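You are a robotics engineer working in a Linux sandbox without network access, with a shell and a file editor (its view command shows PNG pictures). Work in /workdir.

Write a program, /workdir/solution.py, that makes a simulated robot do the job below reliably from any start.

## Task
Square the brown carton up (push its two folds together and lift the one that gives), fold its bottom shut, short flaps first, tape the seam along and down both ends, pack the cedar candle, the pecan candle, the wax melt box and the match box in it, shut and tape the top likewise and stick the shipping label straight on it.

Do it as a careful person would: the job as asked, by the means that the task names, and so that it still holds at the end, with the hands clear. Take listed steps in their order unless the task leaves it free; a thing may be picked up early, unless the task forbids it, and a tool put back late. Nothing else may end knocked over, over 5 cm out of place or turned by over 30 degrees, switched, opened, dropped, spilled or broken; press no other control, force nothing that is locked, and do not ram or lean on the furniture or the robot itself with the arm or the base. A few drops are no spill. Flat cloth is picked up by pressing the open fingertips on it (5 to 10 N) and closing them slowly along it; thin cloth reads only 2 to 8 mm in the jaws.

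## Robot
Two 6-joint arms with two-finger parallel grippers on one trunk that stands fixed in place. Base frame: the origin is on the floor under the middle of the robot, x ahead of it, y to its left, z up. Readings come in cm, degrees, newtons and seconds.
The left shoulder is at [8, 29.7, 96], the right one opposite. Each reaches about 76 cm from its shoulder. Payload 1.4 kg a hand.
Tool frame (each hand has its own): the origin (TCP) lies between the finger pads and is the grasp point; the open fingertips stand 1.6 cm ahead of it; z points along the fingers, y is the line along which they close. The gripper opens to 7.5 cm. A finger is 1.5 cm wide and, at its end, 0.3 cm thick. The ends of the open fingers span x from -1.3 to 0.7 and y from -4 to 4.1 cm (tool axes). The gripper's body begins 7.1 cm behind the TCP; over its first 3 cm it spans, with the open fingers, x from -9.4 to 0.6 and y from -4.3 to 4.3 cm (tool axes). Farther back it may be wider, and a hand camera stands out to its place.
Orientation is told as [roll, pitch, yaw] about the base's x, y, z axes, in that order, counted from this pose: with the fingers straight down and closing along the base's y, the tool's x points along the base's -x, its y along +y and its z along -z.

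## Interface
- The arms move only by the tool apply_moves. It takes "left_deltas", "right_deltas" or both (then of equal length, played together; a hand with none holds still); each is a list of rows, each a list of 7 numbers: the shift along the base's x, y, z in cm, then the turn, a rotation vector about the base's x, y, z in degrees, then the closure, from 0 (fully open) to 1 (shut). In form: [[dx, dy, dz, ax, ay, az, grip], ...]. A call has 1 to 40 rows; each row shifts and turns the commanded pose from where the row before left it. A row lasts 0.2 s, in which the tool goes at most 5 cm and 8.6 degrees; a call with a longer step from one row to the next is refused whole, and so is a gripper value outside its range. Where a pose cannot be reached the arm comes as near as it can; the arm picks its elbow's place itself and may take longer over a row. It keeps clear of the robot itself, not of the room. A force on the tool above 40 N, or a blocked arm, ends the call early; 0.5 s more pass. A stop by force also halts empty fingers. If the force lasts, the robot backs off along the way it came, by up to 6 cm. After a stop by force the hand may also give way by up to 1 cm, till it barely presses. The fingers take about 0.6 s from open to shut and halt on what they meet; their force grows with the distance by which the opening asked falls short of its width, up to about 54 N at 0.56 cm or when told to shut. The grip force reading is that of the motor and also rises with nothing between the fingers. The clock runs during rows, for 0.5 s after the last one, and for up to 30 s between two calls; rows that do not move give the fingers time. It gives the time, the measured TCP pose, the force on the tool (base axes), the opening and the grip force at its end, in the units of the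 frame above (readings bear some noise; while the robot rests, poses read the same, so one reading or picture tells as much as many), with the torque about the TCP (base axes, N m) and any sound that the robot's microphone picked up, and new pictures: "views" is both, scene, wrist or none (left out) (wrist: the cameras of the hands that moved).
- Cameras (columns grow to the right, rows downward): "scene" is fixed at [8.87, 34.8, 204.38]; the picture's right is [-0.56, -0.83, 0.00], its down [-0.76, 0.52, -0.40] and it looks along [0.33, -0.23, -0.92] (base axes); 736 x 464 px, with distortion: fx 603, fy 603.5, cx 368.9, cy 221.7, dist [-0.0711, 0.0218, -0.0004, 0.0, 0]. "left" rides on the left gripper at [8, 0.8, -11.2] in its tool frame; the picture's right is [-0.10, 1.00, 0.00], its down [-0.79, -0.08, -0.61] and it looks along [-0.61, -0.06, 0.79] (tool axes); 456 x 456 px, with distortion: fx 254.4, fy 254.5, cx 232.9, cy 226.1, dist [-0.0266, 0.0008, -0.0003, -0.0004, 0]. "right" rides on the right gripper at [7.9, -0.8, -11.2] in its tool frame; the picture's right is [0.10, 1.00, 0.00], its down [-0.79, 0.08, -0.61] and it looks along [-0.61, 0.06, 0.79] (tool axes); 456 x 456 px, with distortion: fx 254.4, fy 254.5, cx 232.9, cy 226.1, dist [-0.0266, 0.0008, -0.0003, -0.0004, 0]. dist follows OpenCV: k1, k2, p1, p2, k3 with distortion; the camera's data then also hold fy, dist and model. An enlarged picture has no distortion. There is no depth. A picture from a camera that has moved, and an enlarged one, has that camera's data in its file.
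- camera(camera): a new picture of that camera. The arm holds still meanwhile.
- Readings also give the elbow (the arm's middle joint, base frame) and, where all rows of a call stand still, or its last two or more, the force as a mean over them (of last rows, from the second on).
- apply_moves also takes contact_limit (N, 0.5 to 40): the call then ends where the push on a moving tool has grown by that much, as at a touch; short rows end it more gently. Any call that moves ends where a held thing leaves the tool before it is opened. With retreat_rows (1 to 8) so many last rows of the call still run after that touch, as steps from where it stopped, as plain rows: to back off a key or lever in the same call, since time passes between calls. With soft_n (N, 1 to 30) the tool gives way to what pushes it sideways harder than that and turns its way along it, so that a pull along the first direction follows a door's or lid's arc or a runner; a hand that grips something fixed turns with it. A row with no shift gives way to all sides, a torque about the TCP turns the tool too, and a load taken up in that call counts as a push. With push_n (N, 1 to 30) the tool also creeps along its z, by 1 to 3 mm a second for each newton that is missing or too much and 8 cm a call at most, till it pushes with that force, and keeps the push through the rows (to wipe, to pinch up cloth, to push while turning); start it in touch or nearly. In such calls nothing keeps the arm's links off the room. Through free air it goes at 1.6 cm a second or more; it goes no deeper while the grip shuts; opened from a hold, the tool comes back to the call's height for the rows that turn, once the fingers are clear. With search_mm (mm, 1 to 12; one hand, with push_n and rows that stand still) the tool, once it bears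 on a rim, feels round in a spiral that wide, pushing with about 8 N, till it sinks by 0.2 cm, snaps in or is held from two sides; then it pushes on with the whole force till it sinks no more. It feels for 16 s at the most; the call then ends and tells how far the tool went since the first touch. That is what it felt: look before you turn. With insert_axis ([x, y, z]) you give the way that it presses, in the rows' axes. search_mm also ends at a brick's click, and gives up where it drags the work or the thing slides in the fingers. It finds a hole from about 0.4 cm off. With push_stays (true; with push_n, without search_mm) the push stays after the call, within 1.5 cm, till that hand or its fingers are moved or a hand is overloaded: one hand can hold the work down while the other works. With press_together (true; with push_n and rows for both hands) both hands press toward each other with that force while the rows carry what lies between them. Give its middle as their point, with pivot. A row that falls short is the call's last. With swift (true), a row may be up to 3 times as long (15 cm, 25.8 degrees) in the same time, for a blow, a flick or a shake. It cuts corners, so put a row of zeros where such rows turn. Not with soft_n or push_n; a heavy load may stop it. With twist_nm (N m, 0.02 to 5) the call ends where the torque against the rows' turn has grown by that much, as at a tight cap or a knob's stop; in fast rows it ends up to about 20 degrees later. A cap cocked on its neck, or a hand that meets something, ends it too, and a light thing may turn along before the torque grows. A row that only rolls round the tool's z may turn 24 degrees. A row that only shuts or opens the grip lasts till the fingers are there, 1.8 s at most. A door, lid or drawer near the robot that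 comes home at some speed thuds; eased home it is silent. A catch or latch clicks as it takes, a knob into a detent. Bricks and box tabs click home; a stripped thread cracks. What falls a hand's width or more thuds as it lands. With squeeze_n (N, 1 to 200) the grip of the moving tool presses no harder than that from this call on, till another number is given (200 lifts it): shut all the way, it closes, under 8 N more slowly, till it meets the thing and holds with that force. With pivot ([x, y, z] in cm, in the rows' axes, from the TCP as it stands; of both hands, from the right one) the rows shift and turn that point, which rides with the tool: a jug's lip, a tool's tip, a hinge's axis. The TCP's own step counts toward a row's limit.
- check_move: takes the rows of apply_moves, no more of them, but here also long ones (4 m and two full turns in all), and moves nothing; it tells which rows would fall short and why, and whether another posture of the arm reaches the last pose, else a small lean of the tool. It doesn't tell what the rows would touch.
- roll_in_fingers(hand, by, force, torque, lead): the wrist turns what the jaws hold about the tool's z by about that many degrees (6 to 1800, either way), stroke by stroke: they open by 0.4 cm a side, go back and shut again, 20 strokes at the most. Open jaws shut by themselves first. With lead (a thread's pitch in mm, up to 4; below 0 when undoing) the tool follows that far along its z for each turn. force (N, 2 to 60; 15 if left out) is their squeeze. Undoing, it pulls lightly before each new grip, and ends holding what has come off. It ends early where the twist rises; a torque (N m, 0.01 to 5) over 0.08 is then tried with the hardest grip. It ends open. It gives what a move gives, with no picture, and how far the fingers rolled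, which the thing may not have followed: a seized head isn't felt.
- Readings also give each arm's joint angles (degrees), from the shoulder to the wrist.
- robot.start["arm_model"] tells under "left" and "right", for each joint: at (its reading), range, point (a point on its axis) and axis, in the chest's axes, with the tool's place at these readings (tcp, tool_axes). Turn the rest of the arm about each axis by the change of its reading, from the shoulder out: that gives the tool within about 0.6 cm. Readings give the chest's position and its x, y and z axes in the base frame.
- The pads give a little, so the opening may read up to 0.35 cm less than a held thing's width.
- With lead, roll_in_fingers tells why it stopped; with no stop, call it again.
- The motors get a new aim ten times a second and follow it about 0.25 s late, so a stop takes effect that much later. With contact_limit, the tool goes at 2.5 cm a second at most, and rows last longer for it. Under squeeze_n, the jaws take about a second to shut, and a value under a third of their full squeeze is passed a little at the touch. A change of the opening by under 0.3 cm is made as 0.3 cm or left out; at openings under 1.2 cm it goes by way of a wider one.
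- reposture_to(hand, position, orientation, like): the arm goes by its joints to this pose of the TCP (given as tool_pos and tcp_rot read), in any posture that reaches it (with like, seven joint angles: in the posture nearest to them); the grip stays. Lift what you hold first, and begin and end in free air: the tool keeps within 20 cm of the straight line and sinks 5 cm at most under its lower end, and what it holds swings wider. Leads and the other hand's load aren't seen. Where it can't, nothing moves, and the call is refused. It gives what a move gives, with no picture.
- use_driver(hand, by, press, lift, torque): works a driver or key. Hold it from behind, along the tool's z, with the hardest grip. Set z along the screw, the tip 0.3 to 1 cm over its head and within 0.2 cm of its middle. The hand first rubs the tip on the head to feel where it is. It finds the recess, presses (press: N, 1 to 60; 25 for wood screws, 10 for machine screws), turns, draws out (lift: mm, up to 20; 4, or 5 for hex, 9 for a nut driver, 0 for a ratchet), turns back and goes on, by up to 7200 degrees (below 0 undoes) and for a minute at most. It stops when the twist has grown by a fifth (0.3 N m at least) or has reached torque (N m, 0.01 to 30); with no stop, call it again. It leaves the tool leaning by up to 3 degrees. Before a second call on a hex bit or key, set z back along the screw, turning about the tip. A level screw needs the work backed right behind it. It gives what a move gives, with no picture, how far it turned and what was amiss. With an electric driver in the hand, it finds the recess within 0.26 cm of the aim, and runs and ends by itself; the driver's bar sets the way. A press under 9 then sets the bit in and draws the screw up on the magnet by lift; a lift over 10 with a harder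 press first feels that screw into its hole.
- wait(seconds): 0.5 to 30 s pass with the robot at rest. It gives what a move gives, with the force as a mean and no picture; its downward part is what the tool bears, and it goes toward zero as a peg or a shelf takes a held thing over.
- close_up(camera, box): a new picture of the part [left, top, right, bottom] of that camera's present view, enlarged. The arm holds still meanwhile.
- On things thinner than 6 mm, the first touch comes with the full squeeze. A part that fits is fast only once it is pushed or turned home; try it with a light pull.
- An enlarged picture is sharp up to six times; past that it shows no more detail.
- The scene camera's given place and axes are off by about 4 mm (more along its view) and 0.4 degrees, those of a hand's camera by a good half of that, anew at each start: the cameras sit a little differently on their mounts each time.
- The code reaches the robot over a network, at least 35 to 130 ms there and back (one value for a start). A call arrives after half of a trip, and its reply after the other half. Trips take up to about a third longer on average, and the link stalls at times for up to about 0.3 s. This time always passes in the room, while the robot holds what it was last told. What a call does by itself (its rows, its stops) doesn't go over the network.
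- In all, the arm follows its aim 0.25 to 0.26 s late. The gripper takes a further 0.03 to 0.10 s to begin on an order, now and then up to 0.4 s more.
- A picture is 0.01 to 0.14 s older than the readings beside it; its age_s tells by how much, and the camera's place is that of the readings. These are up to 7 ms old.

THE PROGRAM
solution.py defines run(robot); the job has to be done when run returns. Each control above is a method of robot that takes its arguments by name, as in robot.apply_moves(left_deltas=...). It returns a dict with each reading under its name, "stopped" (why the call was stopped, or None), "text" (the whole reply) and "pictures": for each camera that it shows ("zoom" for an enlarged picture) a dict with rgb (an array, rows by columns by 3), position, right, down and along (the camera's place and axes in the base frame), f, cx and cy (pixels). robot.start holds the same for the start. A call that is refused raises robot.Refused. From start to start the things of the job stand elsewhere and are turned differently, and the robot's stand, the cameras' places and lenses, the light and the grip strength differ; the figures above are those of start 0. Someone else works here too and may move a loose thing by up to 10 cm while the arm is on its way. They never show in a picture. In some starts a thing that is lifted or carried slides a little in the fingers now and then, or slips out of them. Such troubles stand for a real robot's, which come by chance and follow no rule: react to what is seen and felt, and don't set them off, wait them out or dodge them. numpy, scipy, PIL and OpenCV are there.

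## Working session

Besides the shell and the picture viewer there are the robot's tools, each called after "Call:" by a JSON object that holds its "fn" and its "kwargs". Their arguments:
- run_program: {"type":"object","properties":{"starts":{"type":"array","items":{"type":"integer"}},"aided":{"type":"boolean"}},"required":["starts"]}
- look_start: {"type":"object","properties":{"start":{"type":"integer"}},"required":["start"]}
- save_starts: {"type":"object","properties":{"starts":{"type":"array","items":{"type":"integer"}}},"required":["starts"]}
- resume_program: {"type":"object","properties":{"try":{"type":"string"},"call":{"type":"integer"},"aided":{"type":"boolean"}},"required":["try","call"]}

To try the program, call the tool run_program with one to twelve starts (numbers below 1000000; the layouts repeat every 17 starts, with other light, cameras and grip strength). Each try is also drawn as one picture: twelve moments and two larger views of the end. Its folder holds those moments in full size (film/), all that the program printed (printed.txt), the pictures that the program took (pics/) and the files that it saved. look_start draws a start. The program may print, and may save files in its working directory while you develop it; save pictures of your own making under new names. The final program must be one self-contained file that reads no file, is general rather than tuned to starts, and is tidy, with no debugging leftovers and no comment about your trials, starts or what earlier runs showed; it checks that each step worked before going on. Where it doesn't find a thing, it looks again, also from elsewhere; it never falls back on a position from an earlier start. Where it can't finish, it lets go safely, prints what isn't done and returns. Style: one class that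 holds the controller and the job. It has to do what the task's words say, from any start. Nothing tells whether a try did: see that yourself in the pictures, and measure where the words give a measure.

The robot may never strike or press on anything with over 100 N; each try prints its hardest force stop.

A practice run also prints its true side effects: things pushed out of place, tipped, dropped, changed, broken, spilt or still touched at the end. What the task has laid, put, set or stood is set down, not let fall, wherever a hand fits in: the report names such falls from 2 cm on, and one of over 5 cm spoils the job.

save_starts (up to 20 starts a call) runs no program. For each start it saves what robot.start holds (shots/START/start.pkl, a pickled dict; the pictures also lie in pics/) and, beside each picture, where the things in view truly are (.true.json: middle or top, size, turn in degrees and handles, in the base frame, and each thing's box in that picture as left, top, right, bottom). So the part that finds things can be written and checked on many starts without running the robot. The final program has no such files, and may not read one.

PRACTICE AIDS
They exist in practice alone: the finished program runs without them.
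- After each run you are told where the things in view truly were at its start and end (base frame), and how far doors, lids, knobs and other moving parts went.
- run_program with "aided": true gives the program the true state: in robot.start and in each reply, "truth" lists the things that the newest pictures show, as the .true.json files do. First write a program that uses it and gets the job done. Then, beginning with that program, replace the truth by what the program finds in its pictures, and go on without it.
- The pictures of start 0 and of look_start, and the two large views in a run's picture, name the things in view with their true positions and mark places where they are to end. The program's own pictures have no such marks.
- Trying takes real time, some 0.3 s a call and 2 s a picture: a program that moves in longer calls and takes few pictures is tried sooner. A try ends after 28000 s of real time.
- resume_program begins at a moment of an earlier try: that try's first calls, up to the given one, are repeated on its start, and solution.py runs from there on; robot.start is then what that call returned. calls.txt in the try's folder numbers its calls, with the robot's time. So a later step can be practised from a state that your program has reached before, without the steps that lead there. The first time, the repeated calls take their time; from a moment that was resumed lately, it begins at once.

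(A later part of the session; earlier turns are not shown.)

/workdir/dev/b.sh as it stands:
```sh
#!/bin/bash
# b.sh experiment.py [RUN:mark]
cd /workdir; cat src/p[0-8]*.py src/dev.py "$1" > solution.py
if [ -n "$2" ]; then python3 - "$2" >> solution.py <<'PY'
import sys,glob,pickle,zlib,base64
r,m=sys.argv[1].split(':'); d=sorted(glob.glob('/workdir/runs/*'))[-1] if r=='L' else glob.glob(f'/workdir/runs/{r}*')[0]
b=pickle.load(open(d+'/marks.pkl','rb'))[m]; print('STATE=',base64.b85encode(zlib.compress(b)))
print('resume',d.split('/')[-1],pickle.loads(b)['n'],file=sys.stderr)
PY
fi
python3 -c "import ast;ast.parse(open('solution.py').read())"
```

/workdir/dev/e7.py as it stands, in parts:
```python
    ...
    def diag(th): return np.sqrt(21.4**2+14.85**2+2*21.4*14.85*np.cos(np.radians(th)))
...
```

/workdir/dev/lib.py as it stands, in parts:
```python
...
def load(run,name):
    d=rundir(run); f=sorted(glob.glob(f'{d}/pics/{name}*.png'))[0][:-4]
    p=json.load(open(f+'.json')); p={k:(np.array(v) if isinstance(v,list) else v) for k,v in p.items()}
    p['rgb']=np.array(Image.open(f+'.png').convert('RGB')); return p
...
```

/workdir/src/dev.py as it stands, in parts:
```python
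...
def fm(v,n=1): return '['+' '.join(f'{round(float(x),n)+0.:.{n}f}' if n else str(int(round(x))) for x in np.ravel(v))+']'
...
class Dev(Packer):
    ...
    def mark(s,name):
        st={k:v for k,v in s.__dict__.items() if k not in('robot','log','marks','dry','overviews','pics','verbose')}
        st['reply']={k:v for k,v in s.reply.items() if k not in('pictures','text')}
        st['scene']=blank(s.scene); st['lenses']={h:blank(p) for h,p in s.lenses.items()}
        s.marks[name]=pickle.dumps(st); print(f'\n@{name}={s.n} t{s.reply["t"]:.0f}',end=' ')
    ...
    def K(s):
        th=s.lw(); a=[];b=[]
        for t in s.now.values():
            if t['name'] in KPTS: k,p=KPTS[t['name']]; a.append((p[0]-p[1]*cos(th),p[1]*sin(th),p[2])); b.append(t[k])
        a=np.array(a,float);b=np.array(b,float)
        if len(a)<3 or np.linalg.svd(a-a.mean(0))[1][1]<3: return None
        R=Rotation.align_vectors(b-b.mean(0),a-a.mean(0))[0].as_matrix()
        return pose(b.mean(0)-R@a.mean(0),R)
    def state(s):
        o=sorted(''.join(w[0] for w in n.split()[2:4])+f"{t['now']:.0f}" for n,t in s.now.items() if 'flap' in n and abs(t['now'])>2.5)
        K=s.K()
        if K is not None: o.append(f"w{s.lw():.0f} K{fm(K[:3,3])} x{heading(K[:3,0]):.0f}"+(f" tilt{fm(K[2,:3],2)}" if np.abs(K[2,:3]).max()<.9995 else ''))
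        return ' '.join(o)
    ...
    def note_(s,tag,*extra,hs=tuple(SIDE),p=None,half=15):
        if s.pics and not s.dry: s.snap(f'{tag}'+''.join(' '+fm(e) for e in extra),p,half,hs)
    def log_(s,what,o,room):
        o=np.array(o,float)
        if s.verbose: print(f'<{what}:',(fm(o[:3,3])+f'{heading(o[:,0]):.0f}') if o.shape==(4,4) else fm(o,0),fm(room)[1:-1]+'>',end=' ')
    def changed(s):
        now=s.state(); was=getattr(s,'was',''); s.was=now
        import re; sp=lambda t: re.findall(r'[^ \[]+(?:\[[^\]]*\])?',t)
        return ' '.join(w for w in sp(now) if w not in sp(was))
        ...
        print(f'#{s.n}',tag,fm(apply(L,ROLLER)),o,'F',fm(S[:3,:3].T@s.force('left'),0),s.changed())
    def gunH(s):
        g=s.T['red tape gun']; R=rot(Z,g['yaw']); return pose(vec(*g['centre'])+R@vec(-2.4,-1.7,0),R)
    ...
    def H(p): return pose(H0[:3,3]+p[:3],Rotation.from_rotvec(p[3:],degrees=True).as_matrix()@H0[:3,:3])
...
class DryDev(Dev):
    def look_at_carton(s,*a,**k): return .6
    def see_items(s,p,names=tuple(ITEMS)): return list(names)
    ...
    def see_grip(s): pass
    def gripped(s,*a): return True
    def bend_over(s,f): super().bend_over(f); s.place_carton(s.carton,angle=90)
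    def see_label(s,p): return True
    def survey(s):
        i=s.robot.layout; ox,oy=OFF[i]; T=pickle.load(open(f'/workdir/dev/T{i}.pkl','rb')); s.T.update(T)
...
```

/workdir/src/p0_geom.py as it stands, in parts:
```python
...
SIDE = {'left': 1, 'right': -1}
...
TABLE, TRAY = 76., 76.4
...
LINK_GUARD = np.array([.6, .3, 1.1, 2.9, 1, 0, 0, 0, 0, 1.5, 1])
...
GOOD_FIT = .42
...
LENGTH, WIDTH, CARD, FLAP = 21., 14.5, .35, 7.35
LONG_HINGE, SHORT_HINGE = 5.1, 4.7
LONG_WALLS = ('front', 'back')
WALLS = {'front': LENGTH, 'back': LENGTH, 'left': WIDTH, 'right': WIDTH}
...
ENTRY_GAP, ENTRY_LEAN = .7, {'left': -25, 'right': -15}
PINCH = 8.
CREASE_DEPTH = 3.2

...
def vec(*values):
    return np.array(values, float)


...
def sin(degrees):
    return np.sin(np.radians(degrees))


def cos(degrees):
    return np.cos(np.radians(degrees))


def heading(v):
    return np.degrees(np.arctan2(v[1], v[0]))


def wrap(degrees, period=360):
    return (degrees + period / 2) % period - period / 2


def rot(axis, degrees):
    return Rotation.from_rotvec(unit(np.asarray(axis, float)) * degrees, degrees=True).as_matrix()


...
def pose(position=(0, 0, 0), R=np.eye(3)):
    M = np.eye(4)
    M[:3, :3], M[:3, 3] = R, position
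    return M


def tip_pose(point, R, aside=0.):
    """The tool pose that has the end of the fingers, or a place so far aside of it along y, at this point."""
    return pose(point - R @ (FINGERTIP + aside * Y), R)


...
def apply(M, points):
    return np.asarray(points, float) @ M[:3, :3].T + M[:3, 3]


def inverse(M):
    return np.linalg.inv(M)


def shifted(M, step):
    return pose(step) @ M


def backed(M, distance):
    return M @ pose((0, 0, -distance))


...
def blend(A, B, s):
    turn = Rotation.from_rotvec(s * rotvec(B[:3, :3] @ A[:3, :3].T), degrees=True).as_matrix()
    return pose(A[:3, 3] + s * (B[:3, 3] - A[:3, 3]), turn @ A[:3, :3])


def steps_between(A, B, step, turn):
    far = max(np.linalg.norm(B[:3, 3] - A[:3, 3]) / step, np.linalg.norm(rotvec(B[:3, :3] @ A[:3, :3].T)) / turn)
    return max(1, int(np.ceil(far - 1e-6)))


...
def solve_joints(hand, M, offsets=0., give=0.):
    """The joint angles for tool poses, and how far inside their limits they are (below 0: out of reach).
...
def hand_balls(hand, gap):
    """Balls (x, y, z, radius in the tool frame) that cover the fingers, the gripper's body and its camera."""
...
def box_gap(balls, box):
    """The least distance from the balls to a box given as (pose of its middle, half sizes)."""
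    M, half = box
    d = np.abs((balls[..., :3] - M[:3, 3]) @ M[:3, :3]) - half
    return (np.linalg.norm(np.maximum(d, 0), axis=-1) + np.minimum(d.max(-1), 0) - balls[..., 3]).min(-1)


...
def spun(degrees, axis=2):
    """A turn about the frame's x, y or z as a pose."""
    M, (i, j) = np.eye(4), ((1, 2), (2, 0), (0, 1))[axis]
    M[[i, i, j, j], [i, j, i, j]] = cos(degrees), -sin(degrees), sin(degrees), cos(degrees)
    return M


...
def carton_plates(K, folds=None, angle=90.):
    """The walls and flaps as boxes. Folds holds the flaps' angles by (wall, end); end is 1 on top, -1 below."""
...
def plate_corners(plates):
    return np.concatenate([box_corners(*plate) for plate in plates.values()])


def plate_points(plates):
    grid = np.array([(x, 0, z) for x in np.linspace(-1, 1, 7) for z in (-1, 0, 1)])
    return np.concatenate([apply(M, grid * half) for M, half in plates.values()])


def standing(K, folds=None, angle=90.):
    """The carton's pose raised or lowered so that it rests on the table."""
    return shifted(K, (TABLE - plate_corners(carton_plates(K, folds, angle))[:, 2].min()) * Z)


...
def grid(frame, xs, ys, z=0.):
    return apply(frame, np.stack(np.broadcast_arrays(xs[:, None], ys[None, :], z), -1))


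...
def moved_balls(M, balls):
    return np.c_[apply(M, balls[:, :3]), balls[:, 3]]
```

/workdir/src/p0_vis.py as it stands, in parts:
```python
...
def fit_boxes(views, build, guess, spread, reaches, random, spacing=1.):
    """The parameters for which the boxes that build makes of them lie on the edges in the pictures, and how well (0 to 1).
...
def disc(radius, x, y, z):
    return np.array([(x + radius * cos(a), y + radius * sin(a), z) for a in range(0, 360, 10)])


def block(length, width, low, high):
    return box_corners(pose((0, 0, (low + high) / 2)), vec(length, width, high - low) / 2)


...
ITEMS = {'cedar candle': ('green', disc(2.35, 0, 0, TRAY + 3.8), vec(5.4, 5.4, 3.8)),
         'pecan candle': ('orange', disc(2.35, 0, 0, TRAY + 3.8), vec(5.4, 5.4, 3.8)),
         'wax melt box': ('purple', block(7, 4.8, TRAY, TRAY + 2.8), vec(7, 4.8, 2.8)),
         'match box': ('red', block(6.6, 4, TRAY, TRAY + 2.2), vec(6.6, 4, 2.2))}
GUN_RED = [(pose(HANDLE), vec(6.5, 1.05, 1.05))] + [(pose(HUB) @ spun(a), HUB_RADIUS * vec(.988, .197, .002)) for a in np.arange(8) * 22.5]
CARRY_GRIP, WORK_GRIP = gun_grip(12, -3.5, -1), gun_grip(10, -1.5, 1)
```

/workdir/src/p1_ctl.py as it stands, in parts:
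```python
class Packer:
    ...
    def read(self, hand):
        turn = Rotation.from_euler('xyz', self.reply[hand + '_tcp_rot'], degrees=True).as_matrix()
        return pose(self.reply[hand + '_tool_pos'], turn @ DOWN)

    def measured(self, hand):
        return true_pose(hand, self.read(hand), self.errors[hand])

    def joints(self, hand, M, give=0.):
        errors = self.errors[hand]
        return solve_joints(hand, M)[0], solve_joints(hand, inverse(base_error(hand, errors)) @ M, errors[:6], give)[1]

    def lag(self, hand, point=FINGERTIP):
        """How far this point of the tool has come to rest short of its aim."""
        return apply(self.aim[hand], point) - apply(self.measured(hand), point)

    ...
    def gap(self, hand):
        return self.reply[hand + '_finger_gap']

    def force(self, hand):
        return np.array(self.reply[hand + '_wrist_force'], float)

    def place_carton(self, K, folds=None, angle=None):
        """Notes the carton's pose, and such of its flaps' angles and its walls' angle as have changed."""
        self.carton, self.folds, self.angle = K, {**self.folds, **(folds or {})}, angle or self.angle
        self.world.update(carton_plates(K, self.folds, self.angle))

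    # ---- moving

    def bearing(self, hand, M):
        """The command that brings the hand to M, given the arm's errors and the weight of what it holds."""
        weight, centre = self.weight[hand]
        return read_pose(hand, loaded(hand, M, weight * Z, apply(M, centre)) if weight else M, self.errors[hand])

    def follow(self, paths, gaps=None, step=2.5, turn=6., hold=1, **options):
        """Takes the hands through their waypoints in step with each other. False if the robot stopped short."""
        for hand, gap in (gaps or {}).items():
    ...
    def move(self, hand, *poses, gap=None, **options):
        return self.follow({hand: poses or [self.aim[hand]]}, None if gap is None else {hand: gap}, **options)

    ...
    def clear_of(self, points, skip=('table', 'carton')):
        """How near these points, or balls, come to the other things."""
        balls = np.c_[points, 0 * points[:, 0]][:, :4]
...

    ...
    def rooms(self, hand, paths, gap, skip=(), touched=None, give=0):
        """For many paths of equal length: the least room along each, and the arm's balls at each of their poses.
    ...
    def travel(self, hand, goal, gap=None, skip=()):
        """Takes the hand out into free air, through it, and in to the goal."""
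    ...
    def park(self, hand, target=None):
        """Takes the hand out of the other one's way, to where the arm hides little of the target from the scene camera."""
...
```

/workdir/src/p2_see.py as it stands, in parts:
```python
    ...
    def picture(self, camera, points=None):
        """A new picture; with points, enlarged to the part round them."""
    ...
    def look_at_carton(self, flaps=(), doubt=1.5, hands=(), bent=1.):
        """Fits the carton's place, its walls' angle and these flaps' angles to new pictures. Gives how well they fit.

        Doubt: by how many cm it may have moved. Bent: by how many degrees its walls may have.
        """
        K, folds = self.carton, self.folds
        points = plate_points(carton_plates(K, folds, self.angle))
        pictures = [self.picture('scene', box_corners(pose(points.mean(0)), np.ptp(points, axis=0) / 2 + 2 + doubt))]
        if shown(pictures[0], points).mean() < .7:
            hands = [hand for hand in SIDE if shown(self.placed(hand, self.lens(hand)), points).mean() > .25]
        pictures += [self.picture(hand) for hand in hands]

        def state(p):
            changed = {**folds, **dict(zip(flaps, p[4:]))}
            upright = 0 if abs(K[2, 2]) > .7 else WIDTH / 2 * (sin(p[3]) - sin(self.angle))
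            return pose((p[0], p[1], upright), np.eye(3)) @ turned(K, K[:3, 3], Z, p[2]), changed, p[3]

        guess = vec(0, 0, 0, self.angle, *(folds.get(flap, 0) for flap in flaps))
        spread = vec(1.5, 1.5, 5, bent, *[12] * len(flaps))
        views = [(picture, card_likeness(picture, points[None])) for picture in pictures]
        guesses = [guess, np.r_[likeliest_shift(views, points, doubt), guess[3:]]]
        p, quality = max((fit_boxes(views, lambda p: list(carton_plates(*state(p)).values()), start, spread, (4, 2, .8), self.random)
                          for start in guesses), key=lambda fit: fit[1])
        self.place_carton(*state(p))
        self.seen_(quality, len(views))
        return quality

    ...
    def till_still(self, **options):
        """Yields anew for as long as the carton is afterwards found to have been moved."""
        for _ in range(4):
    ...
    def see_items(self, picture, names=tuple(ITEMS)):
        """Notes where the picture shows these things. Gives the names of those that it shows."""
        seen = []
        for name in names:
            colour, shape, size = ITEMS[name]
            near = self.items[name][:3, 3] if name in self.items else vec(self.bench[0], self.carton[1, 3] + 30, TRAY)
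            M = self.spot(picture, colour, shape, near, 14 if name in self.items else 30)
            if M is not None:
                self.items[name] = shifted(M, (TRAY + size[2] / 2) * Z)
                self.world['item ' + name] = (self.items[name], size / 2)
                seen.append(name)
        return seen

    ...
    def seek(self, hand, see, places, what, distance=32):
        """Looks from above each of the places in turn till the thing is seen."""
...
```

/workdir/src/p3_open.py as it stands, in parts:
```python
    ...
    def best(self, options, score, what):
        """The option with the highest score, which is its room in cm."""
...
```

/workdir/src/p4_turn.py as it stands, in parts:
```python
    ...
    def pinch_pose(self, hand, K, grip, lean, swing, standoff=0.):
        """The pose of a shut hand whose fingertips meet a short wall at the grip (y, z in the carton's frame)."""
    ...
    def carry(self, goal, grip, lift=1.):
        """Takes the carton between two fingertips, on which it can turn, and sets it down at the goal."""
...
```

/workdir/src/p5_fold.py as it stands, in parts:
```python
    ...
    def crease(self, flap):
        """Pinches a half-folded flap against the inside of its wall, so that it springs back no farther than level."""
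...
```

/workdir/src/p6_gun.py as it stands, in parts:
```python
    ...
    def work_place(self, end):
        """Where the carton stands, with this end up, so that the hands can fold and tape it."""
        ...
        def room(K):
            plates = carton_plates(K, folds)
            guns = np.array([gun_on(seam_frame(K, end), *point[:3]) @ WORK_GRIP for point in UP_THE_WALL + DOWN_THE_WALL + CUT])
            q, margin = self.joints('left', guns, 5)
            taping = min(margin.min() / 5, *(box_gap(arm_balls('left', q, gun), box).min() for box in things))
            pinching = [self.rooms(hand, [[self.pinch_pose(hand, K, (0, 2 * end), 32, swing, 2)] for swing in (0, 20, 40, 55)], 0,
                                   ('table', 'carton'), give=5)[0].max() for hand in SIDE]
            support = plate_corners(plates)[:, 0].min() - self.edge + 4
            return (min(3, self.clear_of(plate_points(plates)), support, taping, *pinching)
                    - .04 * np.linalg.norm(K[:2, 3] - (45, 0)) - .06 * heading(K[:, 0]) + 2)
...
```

```bash
cd /workdir && cat > dev/pk2.py <<'E'
exec(open('/workdir/dev/lib.py').read())
folds={(w,-1):90 for w in WALLS}; K=standing(np.eye(4),folds); FL=K[2,3]-4.525
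plates=[(pose((s*10.675,0,84.5)),vec(.175,7.25,8.85)) for s in(-1,1)]+[(pose((0,s*7.425,84.7)),vec(10.5,.175,9.05)) for s in(-1,1)]
SZ=[v[2] for v in ITEMS.values()]; DEP=[1.9,1.9,1.8,1.6]
def outline(i):
    s=SZ[i]
    if i<2: P=np.array([(2.7*cos(a),2.7*sin(a)) for a in range(0,360,15)])
    else: t=np.linspace(-1,1,7); P=np.array([(a,b) for a in t for b in t if max(abs(a),abs(b))==1])*s[:2]/2
    return np.vstack([np.c_[P,0*P[:,0]+z] for z in(-s[2]/2,s[2]/2)])
OUT=[outline(i) for i in range(4)]; HB=[hand_balls('left',s[1]+.7) for s in SZ]
def dist(i,M,B):
    L=(B[:,:3]-M[:3,3])@M[:3,:3]
    d=np.c_[np.hypot(L[:,0],L[:,1])-2.7,np.abs(L[:,2])-1.9] if i<2 else np.abs(L)-SZ[i]/2
    d[:,-1]=np.where(L[:,2]<SZ[i][2]/2,-9,d[:,-1])
    return (np.linalg.norm(d.clip(0),axis=1)+d.max(1).clip(None,0)-B[:,3]).min()
def terms(p):
    p=p.reshape(4,5); T={}; Ms=[]
    for i,(x,y,yaw,t,s) in enumerate(p):
        M=pose((x,y,FL+SZ[i][2]/2),rot(Z,yaw)); H=shifted(M@spun(s,0),(SZ[i][1]/2*abs(sin(s))+1.0)*Z)
        tool=H@tip_pose(vec(0,0,SZ[i][2]/2-DEP[i]),np.diag([1.,-1,-1])@spun(t,1)[:3,:3])
        B=moved_balls(tool,HB[i]); o=apply(M,OUT[i]); oh=np.c_[apply(H,OUT[i])-1.*Z,0*o[:,0]]
        T[f'h{i}']=min(box_gap(np.array([B+(0,0,dz,0) for dz in(0,)]),b).min() for b in plates)
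        T[f'w{i}']=7.25-np.abs(oh[:,1]).max()+.3
        T[f's{i}']=10.675-np.sqrt(7.35**2-(9.225-SZ[i][2])**2)-np.abs(o[:,0]).max()
        for j,Mj in enumerate(Ms): T[f'i{i}{j}']=dist(j,Mj,oh)+.2; T[f'f{i}{j}']=dist(j,Mj,B-(0,0,1.,0))+.4
        Ms.append(M)
    return T
def score(p):
    v=np.array(list(terms(p).values())); q=p.reshape(4,5)
    return -np.log(np.exp(-12*v).sum())/12-.003*np.abs(q[:,4]).sum()-.1*(np.abs(q[:,2]-99)-105).clip(0).sum()-.05*(np.abs(q[:,4])-14).clip(0).sum()-.05*(q[:,3]-25).clip(0).sum()
starts={'W':[(2.2,4.2,90,0,0),(2,-1.7,0,12,-8),(-4.2,3.5,90,0,0),(-4.6,-3.2,180,20,12)],
'G':[(-2.2,4.2,90,0,0),(2.3,1.2,0,12,5),(-2.8,-3.6,180,15,12),(4.6,-4.4,0,20,-15)],
'U':[(-2,4.2,90,0,0),(-2,-1.7,180,12,8),(3.6,-3,0,15,-12),(4.3,3.6,90,0,0)],
'V':[(-2.2,-3,180,12,12),(2.3,0,0,12,0),(-3.8,3.5,90,0,0),(4.3,5,0,20,14)]}
rng=np.random.default_rng(0)
for n in sys.argv[1:]:
    m=np.array(starts[n],float).ravel(); sd=np.tile([.5,.5,8,4,4],4).astype(float)
    for it in range(70):
        P=m+rng.normal(size=(90,20))*sd; S=np.array([score(p) for p in P]); E=P[np.argsort(-S)[:14]]; sd=.75*sd+.25*np.sqrt(((E-m)**2).mean(0)); m=E.mean(0)
    print(n,fm(score(m),2),*[fm(r) for r in m.reshape(4,5)],' '.join(f'{k}:{v:.1f}' for k,v in terms(m).items() if v<1.2))
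E
python3 dev/pk2.py W G > /tmp/a.txt & python3 /workdir/dev/pk2.py U V; wait; cat /tmp/a.txt
```

```text
U [-0.24] [-2.6 4.3 89.2 -6.0 -0.4] [-2.7 -2.3 193.4 16.2 6.2] [3.5 -2.3 -1.5 16.1 -7.3] [3.7 3.6 91.2 4.2 -0.7] h0:-0.1 w0:0.5 s0:0.4 h1:0.4 s1:0.3 f10:0.3 h2:0.2 s2:0.0 f20:0.8 i21:0.3 f21:0.9 h3:-0.1 w3:0.6 f30:0.7 i32:0.3 f32:1.0
V [-0.21] [-2.7 -2.6 198.9 20.4 4.0] [2.8 -2.4 -5.3 16.7 -7.9] [-4.2 3.7 92.2 -2.2 -0.3] [2.4 4.2 21.2 17.1 9.9] h0:0.4 s0:0.3 h1:0.2 s1:0.2 i10:0.4 h2:-0.1 w2:0.3 s2:0.4 i20:0.4 h3:0.1 w3:0.2 f30:0.2 f31:0.1 i32:0.5 f32:1.0
W [-0.87] [1.6 4.7 91.5 -7.1 0.8] [2.6 -1.8 -1.2 12.9 -8.5] [-4.0 3.6 89.7 -2.3 -2.2] [-3.7 -3.5 190.9 19.3 10.8] h0:-0.8 w0:0.1 h1:0.6 s1:0.4 i10:1.1 f10:0.3 h2:-0.1 w2:0.4 s2:0.7 i20:0.7 f20:0.1 h3:0.4 s3:1.1 f30:0.1 i31:0.8 f31:0.4 f32:0.3
G [-0.23] [-2.7 4.6 87.8 1.9 -0.5] [3.0 2.8 21.8 21.8 2.2] [-3.3 -1.6 186.3 15.2 0.1] [3.6 -3.1 -4.6 15.3 -7.5] h0:-0.1 w0:0.2 s0:0.3 h1:0.2 s1:-0.0 i10:0.8 f10:0.2 h2:0.3 s2:0.0 f20:0.2 i21:1.1 f21:0.1 h3:0.0 f30:0.7 f31:-0.1 i32:0.1 f32:0.1
```

```bash
cd /workdir && cat > dev/pk3.py <<'E'
exec(open('/workdir/dev/lib.py').read())
for i in range(17):
    T=pickle.load(open(f'/workdir/dev/T{i}.pkl','rb')); o=[]
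    for n,(_,_,sz) in ITEMS.items():
        t=T[n]; M=pose(t['centre'],rot(Z,t['yaw'])); best=None
        if 'candle' in n:
            ok=[tt for tt in range(0,40,2) if max(solve_joints('left',M@spun(y)@tip_pose(vec(0,0,-.3),np.diag([1.,-1,-1])@rot(Y,tt)))[1] for y in range(0,360,15))>4]
            o.append(f"{n[:3]} {fm(M[:2,3],0)} t{ok[0] if ok else None}-{ok[-1] if ok else None}")
        else:
            ok=[abs(s) for s in range(-40,41,2) for y in (0,180) if solve_joints('left',M@spun(y)@spun(s,0)@tip_pose(vec(0,0,-.5),np.diag([1.,-1,-1])@rot(Y,15)))[1]>4]
            o.append(f"{n[:3]} {fm(M[:2,3],0)}{t['yaw']:.0f} s{min(ok)}")
    print(i,*o,sep=' | ')
print(np.diag([1.,-1,-1])@rot(Y,15))
E
python3 dev/pk3.py
```

```text
0 | ced [58 34] t0-38 | pec [50 26] t0-38 | wax [58 26]-90 s0 | mat [50 35]-90 s0
1 | ced [48 30] t0-38 | pec [40 20] t0-38 | wax [48 20]-90 s0 | mat [40 30]-90 s0
2 | ced [63 30] t14-38 | pec [55 21] t0-38 | wax [63 21]-89 s12 | mat [55 30]-89 s0
3 | ced [63 40] t26-38 | pec [55 31] t0-38 | wax [63 31]-90 s14 | mat [55 40]-90 s0
4 | ced [58 40] t0-38 | pec [50 30] t0-38 | wax [58 30]-90 s2 | mat [50 40]-90 s0
5 | ced [62 29] t10-38 | pec [54 21] t0-38 | wax [62 20]-91 s10 | mat [54 30]-91 s0
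6 | ced [50 34] t0-38 | pec [42 25] t0-38 | wax [50 25]-91 s0 | mat [42 34]-91 s0
7 | ced [52 34] t0-38 | pec [45 26] t0-38 | wax [53 26]-90 s0 | mat [44 35]-90 s0
8 | ced [31 28] t0-38 | pec [38 18] t0-38 | wax [40 26]-11 s0 | mat [30 20]-11 s0
9 | ced [46 34] t0-38 | pec [38 26] t0-38 | wax [46 25]-91 s0 | mat [38 35]-91 s0Traceback (most recent call last):
  File "/workdir/dev/pk3.py", line 11, in <module>
    o.append(f"{n[:3]} {fm(M[:2,3],0)}{t['yaw']:.0f} s{min(ok)}")
                                                       ~~~^^^^
ValueError: min() iterable argument is empty
```

```bash
cd /workdir && sed -i 's/s{min(ok)}/s{min(ok,default=None)}/; s/range(17)/range(10,17)/' dev/pk3.py && python3 dev/pk3.py
```

```text
10 | ced [59 22] t6-38 | pec [52 31] t0-38 | wax [50 23]171 sNone | mat [61 30]171 sNone
11 | ced [53 30] t0-38 | pec [46 20] t0-38 | wax [54 21]-86 s0 | mat [45 30]-86 s0
12 | ced [50 31] t0-38 | pec [44 41] t0-38 | wax [42 34]163 s0 | mat [52 39]163 sNone
13 | ced [50 42] t0-38 | pec [43 32] t0-38 | wax [51 33]-82 s0 | mat [42 41]-82 s0
14 | ced [30 20] t0-38 | pec [39 28] t0-38 | wax [31 29]82 s0 | mat [38 19]82 s0
15 | ced [41 22] t0-38 | pec [49 31] t0-38 | wax [41 31]88 s0 | mat [49 22]88 s0
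16 | ced [58 44] t4-38 | pec [50 36] t0-38 | wax [58 36]-90 s0 | mat [50 45]-90 s0
[[ 0.97  0.    0.26]
 [ 0.   -1.    0.  ]
 [ 0.26  0.   -0.97]]
```

```bash
cd /workdir && python3 - <<'E'
s=open('dev/pk2.py').read()
s=s.replace("H=shifted(M@spun(s,0),(SZ[i][1]/2*abs(sin(s))+1.0)*Z)","e=vec(0,-np.sign(s)*SZ[i][1]/2,-SZ[i][2]/2); H=M@pose(e)@spun(s,0)@pose(-e)")
s=s.replace("-1.*Z,0*o",",0*o").replace("B-(0,0,1.,0)","B").replace(".min() for b in plates)",".min() for b in plates)+.3; T[f'z{i}']=(B[:,2]-B[:,3]).min()-FL+.8").replace("np.abs(oh[:,1]).max()+.3","np.abs(o[:,1]).max()+.6")
s=s.replace("-14).clip","-20).clip").replace("-.003*","-.001*").replace("(np.abs(q[:,2]-99)-105)","(np.abs(q[:,2]-90)-105)")
a=s.index("starts="); b=s.index("rng=")
s=s[:a]+"""starts={'G':[(-2.4,4.3,180,15,-18),(2.4,2,0,15,8),(-3.2,-2.8,180,15,12),(4.4,-4,0,20,-15)],
'H':[(-2.4,-4.3,180,15,18),(2.4,-2,0,15,-8),(-3.2,2.8,180,15,-12),(4.4,4,0,20,15)],
'D':[(2.6,4.2,0,15,18),(-2.2,-4,180,15,18),(-3.5,1.8,180,15,-8),(4.6,-2,0,20,-5)],
'E':[(2.6,-4.2,0,15,-18),(-2.2,4,180,15,-18),(-3.5,-1.8,180,15,8),(4.6,2,0,20,5)]}
"""+s[b:]
open('dev/pk2.py','w').write(s)
E
python3 dev/pk2.py G H > /tmp/a.txt & python3 /workdir/dev/pk2.py D E; wait; cat /tmp/a.txt
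```

```text
D [0.06] [2.8 4.4 7.6 18.6 17.7] [-2.6 -4.6 189.3 19.8 17.9] [-3.4 2.3 180.1 14.3 -7.8] [4.8 -2.1 -0.7 19.5 -2.2] h0:0.6 w0:0.7 s0:0.2 h1:0.5 w1:0.6 s1:0.4 f10:0.8 h2:0.5 s2:0.2 i20:0.2 f20:0.5 f21:0.4 h3:0.5 s3:0.4 f30:0.7 f31:0.4 f32:0.5
E [0.07] [2.8 -4.4 -7.8 17.5 -17.3] [-2.6 4.4 154.9 18.5 -12.8] [-3.4 -2.3 179.9 14.2 7.5] [4.8 2.1 0.7 19.7 2.5] h0:0.5 w0:0.8 s0:0.2 h1:0.5 w1:0.7 s1:0.4 f10:1.2 h2:0.5 s2:0.2 i20:0.2 f20:0.5 f21:0.3 h3:0.5 s3:0.4 f30:0.6 f31:0.4 f32:0.5
G [0.18] [-2.7 4.6 161.0 17.4 -17.5] [2.7 3.4 8.6 19.7 17.0] [-3.0 -3.8 183.5 14.7 14.9] [4.4 -4.0 -4.6 19.1 -13.7] h0:0.5 w0:0.6 s0:0.4 h1:0.9 s1:0.4 i10:0.4 f10:1.1 h2:0.5 s2:0.5 f20:1.0 f21:0.5 h3:0.5 z3:1.1 s3:0.7 f30:0.5 f31:0.6 i32:0.5 f32:1.0
H [0.18] [-2.7 -4.7 187.4 19.3 19.7] [2.7 -3.6 -10.1 17.5 -17.5] [-2.9 3.4 176.8 13.8 -12.7] [4.5 3.5 3.8 19.6 10.6] h0:0.5 w0:0.5 s0:0.4 h1:0.9 s1:0.4 i10:0.4 f10:1.2 h2:0.6 s2:0.5 f20:0.9 f21:0.5 h3:0.5 z3:1.2 s3:0.6 f30:0.5 f31:0.6 i32:0.6 f32:0.8
```

```bash
cd /workdir && python3 - <<'E'
s=open('src/p0_vis.py').read()
s=s.replace("GUN_RED = [","""# Where the goods go in the carton: x, y, their turn, the hand's tilt away from its camera, and its tilt off the wall.
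BERTHS = {'cedar candle': (-2.6, -4.4, 187, 19, 18), 'pecan candle': (2.6, -3.3, -10, 18, -16),
          'wax melt box': (-2.9, 3.4, 177, 14, -12), 'match box': (4.5, 3.5, 4, 19, 10)}
GUN_RED = [""")
s=s.rstrip('\n')+'''


def item_grip(name, yaw, tilt, side=0.):
    """The tool's pose in the frame of the thing that it holds."""
    return spun(yaw) @ spun(side, 0) @ tip_pose(vec(.15, 0, -.3), rot(X, 180) @ rot(Y, tilt))


def item_balls(name):
    half = ITEMS[name][2] / 2
    rim = disc(half[0] - .7, 0, 0, 0)[::3] if 'candle' in name else block(*(2 * half[:2] - 1.2), 0, 0)[::2]
    return np.array([(x, y, z, .7) for x, y, _ in rim for z in (.7 - half[2], half[2] - .7)])


def berth(K, name, tipped=True):
    """The thing's pose on the carton's floor: lying flat, or still tipped up on one edge."""
    (x, y, yaw, _, side), half = BERTHS[name], ITEMS[name][2] / 2
    edge = half * (0, -np.sign(side), -1)
    return K @ pose((x, y, half[2] + CARD / 2 - SHORT_HINGE)) @ spun(yaw) @ pose(edge) @ spun(side * tipped, 0) @ pose(-edge)


def quarters(K):
    """By how many quarter turns the carton is tumbled: 0 with its top up, 1 on its front wall, 2 with its bottom up."""
    return round(heading((K[2, 2], K[2, 1])) / 90) % 4


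'''
open('src/p0_vis.py','w').write(s)

s=open('src/p2_see.py').read()
s=s.replace("""        p, quality = max((fit_boxes(views, lambda p: list(carton_plates(*state(p)).values()), start, spread, (4, 2, .8), self.random)
                          for start in guesses), key=lambda fit: fit[1])
""","""        fit = lambda start: fit_boxes(views, lambda p: list(carton_plates(*state(p)).values()), start, spread, (4, 2, .8), self.random)
        p, quality = max(map(fit, guesses), key=lambda found: found[1])
        if flaps:
            unfolded = fit(np.r_[p[:4], guess[4:] - 44])
            self.log_('flap', [p[4], unfolded[0][4]], [10 * quality, 10 * unfolded[1]])
            p, quality = unfolded if unfolded[1] > quality + .02 else (p, quality)
""")
open('src/p2_see.py','w').write(s)

s=open('src/p4_turn.py').read()
s+='''
    def see_tumbled(self, before):
        """Finds the carton where it was set down, or else between there and where it was, whichever way up."""
        expected, angle, found = self.carton, self.angle, []
        if self.look_at_carton(doubt=4, bent=3) > GOOD_FIT:
            return
        upright = [K @ spun(-90 * quarters(K), 0) for K in (before, expected)]
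        for share, turns in itertools.product((1, 0), range(4)):
            self.place_carton(standing(blend(*upright, share) @ spun(90 * turns, 0), self.folds), angle=angle)
            found.append((self.look_at_carton(doubt=10, bent=3), self.carton, self.angle))
        quality, K, angle = max(found, key=lambda sight: sight[0])
        self.place_carton(K, angle=angle)
        if quality < GOOD_FIT - .1:
            raise RuntimeError('the carton is lost from sight')

    def stand_carton(self, goal, slack=2.5):
        """Brings the carton to this pose: a quarter turn at a time, and then by sliding it."""
        for _ in range(7):
            K, turns = self.carton, (quarters(goal) - quarters(self.carton)) % 4
            if turns == 2:
                halfway = blend(K @ spun(180, 0), goal, .5)
                step = self.best([standing(shifted(halfway, (x, 0, 0)) @ spun(turn, 0), self.folds) for turn in (90, -90)
                                  for x in (-4, -2, 0, 2, 4)], self.carton_room, 'turn the carton over')
            elif turns or np.linalg.norm(apply(K, np.diag((10, 7, 7))) - apply(goal, np.diag((10, 7, 7))), axis=1).max() > slack:
                step = goal
            else:
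                return
            self.carry(step, 3 * step[2, 1:3] if turns else (0, 2), lift=min(turns, 1))
            self.see_tumbled(K)
        raise RuntimeError('the carton does not come to stand in its place')

    def carton_room(self, K, folds=None):
        """How much room the carton has at this pose, from the things round it and from the table's edge."""
        points = plate_points(carton_plates(K, self.folds if folds is None else folds))
        return min(self.clear_of(points), points[:, 0].min() - self.edge + (4 if quarters(K) == 2 else 6))
'''
open('src/p4_turn.py','w').write(s)

s=open('src/p5_fold.py').read()
s+='''
    def fold_shut(self, end):
        """Stands the carton with this end up, and folds that end's flaps in, the short ones first."""
        place = self.work_place(end)
        for wall in ('left', 'right', *LONG_WALLS):
            flap = (wall, end)
            for _ in range(6):
                if self.folds.get(flap, 0) > (35 if wall in LONG_WALLS else 78):
                    break
                self.stand_carton(place, 2.5 if wall == 'left' and flap not in self.folds else 6)
                (self.fold if self.folds.get(flap, 0) <= 35 else self.crease)(flap)
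                self.look_at_carton([flap], doubt=3)
                self.mark(f'{wall}{end}_{self.n}')
            else:
                raise RuntimeError(f'the {wall} flap does not stay folded')
        self.stand_carton(place)
'''
open('src/p5_fold.py','w').write(s)

s=open('src/p6_gun.py').read()
s=s.replace("""            support = plate_corners(plates)[:, 0].min() - self.edge + 4
            return (min(3, self.clear_of(plate_points(plates)), support, taping, *pinching)""","""            return (min(3, self.carton_room(K, folds), taping, *pinching)""").replace("            plates = carton_plates(K, folds)\n","")
open('src/p6_gun.py','w').write(s)

open('src/p7_pack.py','w').write('''
    # ---- packing

    def packing_place(self):
        """Where the open carton stands so that the left hand reaches all the berths in it."""
        near = self.work_place(1)

        def room(K):
            poses = [[shifted(berth(K, name) @ item_grip(name, 0, BERTHS[name][3]), rise * Z) for rise in (0, 20)] for name in ITEMS]
            reach = self.rooms('left', poses, 6, ('table', 'carton', 'item'))[0].min()
            pinch = [self.rooms(hand, [[self.pinch_pose(hand, K, (0, 2), 32, swing, 3)] for swing in (-20, 0, 20, 40)], 0,
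                                ('table', 'carton'), give=5)[0].max() for hand in SIDE]
            return (min(2, self.carton_room(K), reach, *pinch) - .03 * np.linalg.norm(K[:2, 3] - near[:2, 3])
                    - .005 * heading(K[:, 0]))
        return self.best([standing(pose((x, y, 0), rot(Z, yaw)), self.folds) for x in range(35, 48, 2)
                          for y in range(-6, 10, 3) for yaw in (40, 50, 60, 70)], room, 'pack the carton')

    def grip_room(self, name, M, style):
        """How much room the hand has to take the thing at M with this style of grip."""
        at = M @ item_grip(name, *style)
        path = [[backed(at, 8), backed(at, 3), at, shifted(at, 6 * Z)]]
        return self.rooms('left', path, ITEMS[name][2][1] + 2, ('table', 'tray', 'item ' + name))[0][0]

    def grip_style(self, name, M, tilts, sides=(0, -6, 6, -12, 12)):
        """The most room that the hand has to take the thing at M with one of these tilts, and the style that gives it."""
        styles = list(itertools.product(range(0, 360, 15 if 'candle' in name else 180), tilts, sides))
        return max((min(1.5, self.grip_room(name, M, style)) - .08 * abs(style[2]), style) for style in styles)

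    def find_item(self, name):
        """Looks for the thing where it was, and then farther round."""
        last = self.items[name][:3, 3].copy()
        self.seek('left', lambda picture: self.see_items(picture, [name]), [last], name)

    def take_item(self, name, tilts):
        """Takes the thing and lifts it. Gives the hand's pose in its frame, or None if it is not in the hand."""
        width = ITEMS[name][2][1]
        before = self.items[name]
        _, (yaw, tilt, side) = self.grip_style(name, before, tilts)
        self.travel('left', backed(before @ item_grip(name, yaw, tilt, side), 9), gap=min(7.5, width + 2.2))
        if not self.see_items(self.picture('left'), [name]):
            return self.find_item(name)
        if steps_between(before, self.items[name], 2, 15) > 1:
            return None
        at = self.items[name] @ item_grip(name, yaw, tilt, side)
        self.move('left', backed(at, 3), step=1.5)
        self.move('left', shifted(at, self.lag('left')), step=1)
        self.move('left', shifted(self.aim['left'], at[:3, 3] - self.measured('left')[:3, 3]), step=1)
        self.move('left', gap=0, hold=6, squeeze_n=ITEM_SQUEEZE)
        self.note_('grip ' + name[:3], yaw, tilt, side, hs=['left'], p=at[:3, 3], half=9)
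        if not self.holds('left', width):
            self.move('left', backed(at, 9), gap=7.5, step=1)
            return None
        grip = item_grip(name, 0, tilt)
        self.load['left'] = moved_balls(inverse(grip), item_balls(name))
        del self.world['item ' + name]
        self.move('left', shifted(at, 6 * Z), step=1.2)
        self.irep(name, grip)
        return grip

    def holds(self, hand, width):
        return abs(self.gap(hand) + .15 - width) < .6

    def set_down(self, name, M, grip):
        """Lowers the thing from just above this pose till it stands, and opens the fingers a little."""
        at = M @ grip
        self.move('left', shifted(at, 1.5 * Z + self.lag('left') * (1, 1, 0)), step=1)
        at = shifted(at, self.lag('left'))
        self.move('left', shifted(at, -.4 * Z), step=.5)
        self.irep(name, grip, M)
        self.move('left', gap=ITEMS[name][2][1] + .9, hold=3)
        self.load['left'] = np.zeros((0, 4))

    def restage(self, name):
        """Sets the thing down nearer by, turned so that it can be taken with the grip that its berth needs."""
        grip = self.take_item(name, range(-40, 41, 10))
        if grip is None:
            return
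        middle = self.world['tray'][0]

        def room(M):
            setting = self.rooms('left', [[M @ grip, shifted(M @ grip, 6 * Z)]], 7, ('table', 'tray'))[0][0]
            return min(setting, self.grip_style(name, M, BERTHS[name][3:4], (0,))[0]) if setting > -2 else setting
        M = self.best([pose((*apply(middle, (x, y, 0))[:2], self.items[name][2, 3]), rot(Z, yaw)) for x in (-4, 0, 4)
                       for y in (-3.5, 0, 3.5) for yaw in range(0, 360, 30)], room, f'turn the {name}')
        self.travel('left', shifted(M @ grip, 5 * Z))
        self.set_down(name, M, grip)
        self.move('left', backed(M @ grip, 7), step=1)
        self.place_item(name, M)

    def way_in(self, at, gap):
        """Poses that lead down to this one in the carton, each as clear of the walls and of the goods as can be."""
        boxes = [box for name, box in self.world.items() if name.startswith(('carton', 'item')) and not name.endswith('-1')]
        balls = self.balls('left', solve_joints('left', at)[0], gap)[:-len(LINK_GUARD)]
        steps = grid(np.eye(4), *[np.linspace(-1.5, 1.5, 13)] * 2, 2.5).reshape(-1, 3)
        shifts = [np.zeros(3)]
        for _ in range(8):
            options = shifts[-1] + steps
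            moved = balls + np.c_[options, 0 * options[:, 0]][:, None]
            room = np.min([box_gap(moved, box) for box in boxes], 0).clip(max=2)
            shifts.append(options[np.argmax(room - .1 * np.linalg.norm(steps[:, :2], axis=1))])
            self.rooms_ = getattr(self, 'rooms_', [])[-7:] + [room.max()]
        self.log_('in', shifts[-1], self.rooms_)
        return [shifted(at, shift) for shift in shifts[:0:-1]]

    def put_in(self, name, grip):
        """Lowers the thing that the hand holds into its berth, and takes the hand out again."""
        width = ITEMS[name][2][1]
        for _ in self.till_still(hands=['left']):
            self.travel('left', shifted(self.way_in(berth(self.carton, name) @ grip, width)[0], 2 * Z))
        M = berth(self.carton, name)
        way = self.way_in(M @ grip, width)
        for part in (way[:2], way[2:4], way[4:6], way[6:]):
            self.move('left', *(shifted(P, self.lag('left') * (1, 1, 0)) for P in part), step=1)
            self.irep(name, grip)
        self.set_down(name, M, grip)
        self.move('left', *self.way_in(M @ grip, width + .9)[::-1], step=1)
        self.place_item(name, berth(self.carton, name, False))

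    def pack(self, name):
        for _ in range(6):
            tilts = BERTHS[name][3:4]
            if self.grip_style(name, self.items[name], tilts)[0] < 0:
                self.restage(name)
            elif (grip := self.take_item(name, tilts)) is not None:
                return self.put_in(name, grip)
        raise RuntimeError(f'the {name} does not go into the carton')
''')
s=open('src/p0_geom.py').read()
s=s.replace("PINCH = 8.\n","PINCH, ITEM_SQUEEZE = 8., 14.\n")
open('src/p0_geom.py','w').write(s)
s=open('src/p2_see.py').read()
s=s.replace("""                self.items[name] = shifted(M, (TRAY + size[2] / 2) * Z)
                self.world['item ' + name] = (self.items[name], size / 2)
""","""                was = heading(self.items.get(name, M)[:, 0])
                yaw = was + ('candle' not in name) * wrap(heading(M[:, 0]) - was, 180)
                self.place_item(name, pose((*M[:2, 3], TRAY + size[2] / 2), rot(Z, yaw)))
""")
open('src/p2_see.py','w').write(s)
s=open('src/p1_ctl.py').read()
s=s.replace("    # ---- moving\n","""    def place_item(self, name, M):
        self.items[name], self.world['item ' + name] = M, (M, ITEMS[name][2] / 2)

    # ---- moving
""")
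open('src/p1_ctl.py','w').write(s)
s=open('src/dev.py').read()
s=s.replace("    def gunH(s):","""    def irep(s,name,grip,M=None):
        if s.dry or not s.pics: return
        s.picture('left'); t=s.now.get(name); me=s.measured('left')@inverse(grip)
        print(f'#{s.n}',name[:3],'at',fm(apply(inverse(s.carton),me[:3,3])),'err',t and fm(me[:3,3]-t['centre']),t and t.get('tilt'),'lag',fm(s.lag('left')),'F',fm(s.force('left'),0),f"g{s.gap('left')}",s.changed())
    def inside(s):
        K=s.K()
        if K is not None: print(*[f"{n[:3]}{fm(apply(inverse(K),s.now[n]['centre']))}t{s.now[n].get('tilt',0):.0f}" for n in ITEMS if n in s.now])
    def gunH(s):""").replace("    def gripped(s,*a): return True\n","    def gripped(s,*a): return True\n    def holds(s,*a): return True\n    def crease(s,f): super().crease(f); s.place_carton(s.carton,{f:92})\n")
open('src/dev.py','w').write(s)
E
cat > dev/f8.py <<'E'
def experiment(c):
    c.pics=True
    c.stand_carton(c.packing_place()); c.mark('flipped')
E
cat > dev/d.sh <<'E'
#!/bin/bash
python3 /workdir/dev/dry.py $1 -v 2>&1 | sed 's/[lr]:carton[a-z0-9 -]*=[-0-9.]* *//g; s/[0-9]*:| //g' | cut -c1-${2:-1200} | tail -${3:-14}
E
chmod +x dev/d.sh; dev/b.sh dev/f8.py 065:taped && dev/d.sh 5
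```

```text
<work on the carton: [45.0 -1.0 81.3]41 2.2> <pack the carton: [35.0 9.0 81.3]60 -10.2> clear (0 calls)
Traceback (most recent call last):
  File "/workdir/dev/dry.py", line 43, in <module>
    with contextlib.redirect_stdout(sys.stdout if '-v' in sys.argv else io.StringIO()): ns['run'](d)
                                                                                        ~~~~~~~~~^^^
  File "<string>", line 1935, in run
  File "<string>", line 1961, in experiment
  File "<string>", line 1715, in packing_place
  File "<string>", line 1221, in best
RuntimeError: no room to pack the cartonresume 065_start5 320
```

```bash
cd /workdir && python3 - <<'E'
exec(open('/workdir/dev/lib.py').read())
for x,y,az in ((45,-1,41),(43,4,50),(41,6,60),(39,6,60),(37,4,50)):
  K=standing(pose((x,y,0),rot(Z,az)),{(w,-1):90 for w in WALLS}); print((x,y,az),round(np.hypot(x-6,y-30)),end=': ')
  for kx,yaw in ((-3,180),(3,0)):
    for ky,z in ((3,78),(1,82),(0,87),(0,92),(-1,97)):
        p=apply(K,(kx*(1-(z-78)*.08),ky,0)); p[2]=z; sg=1 if yaw else -1
        ok=[s for s in range(-40,61,2) if solve_joints('left',pose(p,K[:3,:3])@item_grip('',yaw,16,s*sg))[1]>4]
        print(ok[0] if ok else None,end=' ')
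    print('|',end=' ')
  print()
E
```

```text
(45, -1, 41) 50: -8 0 6 12 20 | -14 -8 -2 2 10 | 
(43, 4, 50) 45: -18 -10 -4 2 10 | -20 -14 -8 -2 6 | 
(41, 6, 60) 42: -24 -18 -12 -4 4 | -22 -16 -8 -2 8 | 
(39, 6, 60) 41: -28 -22 -14 -6 2 | -24 -18 -10 -2 6 | 
(37, 4, 50) 40: -26 -20 -12 -6 4 | -26 -20 -12 -6 4 | 
```

```bash
cd /workdir && python3 - <<'E'
s=open('src/p7_pack.py').read()
a=s.index("        boxes = [box for name, box in self.world.items() if name.startswith(('carton', 'item'))"); b=s.index("    def put_in")
s=s[:a]+'''        boxes = [box for name, box in self.world.items() if name.startswith(('carton', 'item')) and not name.endswith('-1')]
        steps = np.array(list(itertools.product(*[np.linspace(-1.6, 1.6, 9)] * 2, (-9, -6, -3, 0, 3, 6, 9))))
        way, rooms = [at], []
        for _ in range(8):
            poses = np.array([pose(way[-1][:3, 3] + (x, y, 2.5), rot(self.carton[:3, 0], turn) @ way[-1][:3, :3]) for x, y, turn in steps])
            q, margin = self.joints('left', poses)
            balls = self.balls('left', q, gap)
            room = np.array([margin / 3, *(box_gap(balls, box) for box in boxes)])
            k = np.argmin(np.exp(-2 * room.clip(-5)).sum(0) + steps ** 2 @ (.01, .01, .0003))
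            way.append(poses[k])
            rooms.append(room[:, k].min())
        self.log_('in', [], rooms)
        return way[:0:-1]

'''+s[b:]
s=s.replace("[[shifted(berth(K, name) @ item_grip(name, 0, BERTHS[name][3]), rise * Z) for rise in (0, 20)] for name in ITEMS]","[[berth(K, name) @ item_grip(0, BERTHS[name][3])] for name in ITEMS]")
s=s.replace("item_grip(name, ","item_grip(").replace("shifted(self.way_in(berth(self.carton, name) @ grip, width)[0], 2 * Z)","self.way_in(berth(self.carton, name) @ grip, width)[0]")
open('src/p7_pack.py','w').write(s)
s=open('src/p0_vis.py').read()
s=s.replace("item_grip(name, ","item_grip(")
open('src/p0_vis.py','w').write(s)
E
cat > dev/f9.py <<'E'
def experiment(c):
    c.pics=True
    if quarters(c.carton): c.stand_carton(c.packing_place()); c.mark('flipped')
    c.park('right',c.carton[:3,3])
    for n in ITEMS:
        if np.abs(apply(inverse(c.carton),c.items[n][:3,3])).max()<8: continue
        c.pack(n); c.mark(n[:3]); c.picture('left'); c.inside()
E
dev/b.sh dev/f9.py 065:taped && time dev/d.sh 5
```

```text
<work on the carton: [45.0 -1.0 81.3]41 2.2> <pack the carton: [45.0 3.0 81.3]60 1.6> <turn the carton over: [44.4 0.9 83.6]54 4.6> <pinch: [40 60 60 40 -30 60] 2.0 1.8> <pinch: [32 30 60 40 -30 60] 2.0 2.0> 
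@flipped=344 t570 <turn the cedar candle: [62.2 29.6 78.3]150 0.6> <in: [] 1.5 1.8 1.8 1.8 1.9 2.6 3.4 5.3> <in: [] 1.5 1.8 1.8 1.8 1.9 2.6 3.4 5.3> <in: [] 1.3 1.3 1.4 1.5 1.7 2.6 4.1 5.0> 
@ced=374 t570 ced[32.9 -10.3 10.1]t0 pec[21.0 -10.2 10.1]t0 wax[26.3 -4.2 10.6]t0 mat[27.7 -16.4 10.9]t0
<in: [] 1.6 1.5 1.6 1.7 2.1 2.6 3.3 3.9> <in: [] 1.6 1.5 1.6 1.7 2.1 2.6 3.3 3.9> <in: [] 1.0 1.0 1.2 1.3 1.8 2.6 4.2 4.4> 
@pec=392 t570 ced[32.9 -10.3 10.1]t0 pec[21.0 -10.2 10.1]t0 wax[26.3 -4.2 10.6]t0 mat[27.7 -16.4 10.9]t0
<turn the wax melt box: [55.0 21.8 77.8]90 1.1> <in: [] 0.4 1.6 1.8 1.9 2.5 3.0 3.5 3.6> <in: [] 0.4 1.6 1.8 1.9 2.5 3.0 3.5 3.6> <in: [] 0.3 1.3 1.3 1.5 2.3 2.7 2.8 2.8> 
@wax=421 t570 ced[32.9 -10.3 10.1]t0 pec[21.0 -10.2 10.1]t0 wax[26.3 -4.2 10.6]t0 mat[27.7 -16.4 10.9]t0
<in: [] 0.2 1.7 1.9 2.0 2.4 2.9 3.2 2.9> <in: [] 0.2 1.7 1.9 2.0 2.4 2.9 3.2 2.9> <in: [] 0.1 1.6 1.7 1.6 2.1 3.2 3.7 3.5> 
@mat=439 t570 ced[32.9 -10.3 10.1]t0 pec[21.0 -10.2 10.1]t0 wax[26.3 -4.2 10.6]t0 mat[27.7 -16.4 10.9]t0
352:l:item cedar candle=-2.1 | 353:l:tray=0.4 | 356:l:tray=-1.2 l:table=-0.0 | 357:l:table=-0.0 l:tray=-1.2 | 364:l:item cedar candle=-2.1 | 365:l:tray=0.4 | 379:l:item pecan candle=-0.1 | 380:l:item pecan candle=-0.1 | 381:l:item pecan candle=-2.1 | 382:l:tray=0.4 | 389:l:item cedar candle=0.0 | 390:l:item cedar candle=0.0 | 391:l:item cedar candle=0.0 | 397:l:tray=-0.7 | 398:l:tray=-0.7 | 399:l:item wax melt box=-1.6 l:tray=0.1 | 400:l:tray=0.0 | 403:l:tray=-1.2 l:table=-0.0 | 404:l:table=-0.0 l:tray=-1.2 | 405:l:tray=0.5 | 409:l:tray=0.2 | 410:l:tray=0.2 | 411:l:tray=0.2 l:item wax melt box=-1.6 | 412:l:tray=0.4 | 419:l:table=0.5 | 420:l:table=0.5 l:item cedar candle=-0.1 l:item pecan candle=-0.8 | 421:l:item cedar candle=-0.1 l:item pecan candle=-0.4 | 427:l:tray=-0.1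 | 428:l:tray=-0.1 | 429:l:item match box=-1.3 l:tray=-0.1 | 430:l:tray=0.4 | 435:l:item pecan candle=0.1 | 436:l:item wax melt box=0.4 | 437:l:item wax melt box=-0.3 l:table=0.4 | 438:l:table=0.4 l:item cedar candle=-0.7 l:item pecan candle=-0.6 l:item wax melt box=0.2 | 439:l:item cedar candle=0.3 l:item pecan candle=-0.8 (120 calls)resume 065_start5 320

real	0m17.781s
user	0m17.752s
sys	0m0.196s
```

```bash
cd /workdir && sed -i "s/range(0, 360, 15 if 'candle' in name else 180)/range(0, 360, 10 if 'candle' in name else 180)/" src/p7_pack.py && dev/b.sh dev/f9.py 065:taped && dev/d.sh 5 200 3
```

```text
<in: [] 0.2 1.7 1.9 2.0 2.4 2.9 3.2 2.9> <in: [] 0.2 1.7 1.9 2.0 2.4 2.9 3.2 2.9> <in: [] 0.1 1.6 1.7 1.6 2.1 3.2 3.7 3.5> 
@mat=427 t570 ced[32.9 -10.3 10.1]t0 pec[21.0 -10.2 10.1]t0 wax[26.3 -4.2 10.6]t0 mat[27.7 -16.4 10.9]t0
352:l:item cedar candle=-2.1 | 353:l:tray=0.4 | 367:l:item pecan candle=-0.1 | 368:l:item pecan candle=-0.1 | 369:l:item pecan candle=-2.1 | 370:l:tray=0.4 | 377:l:item cedar candle=0.0 | 378:l:item cresume 065_start5 320
```

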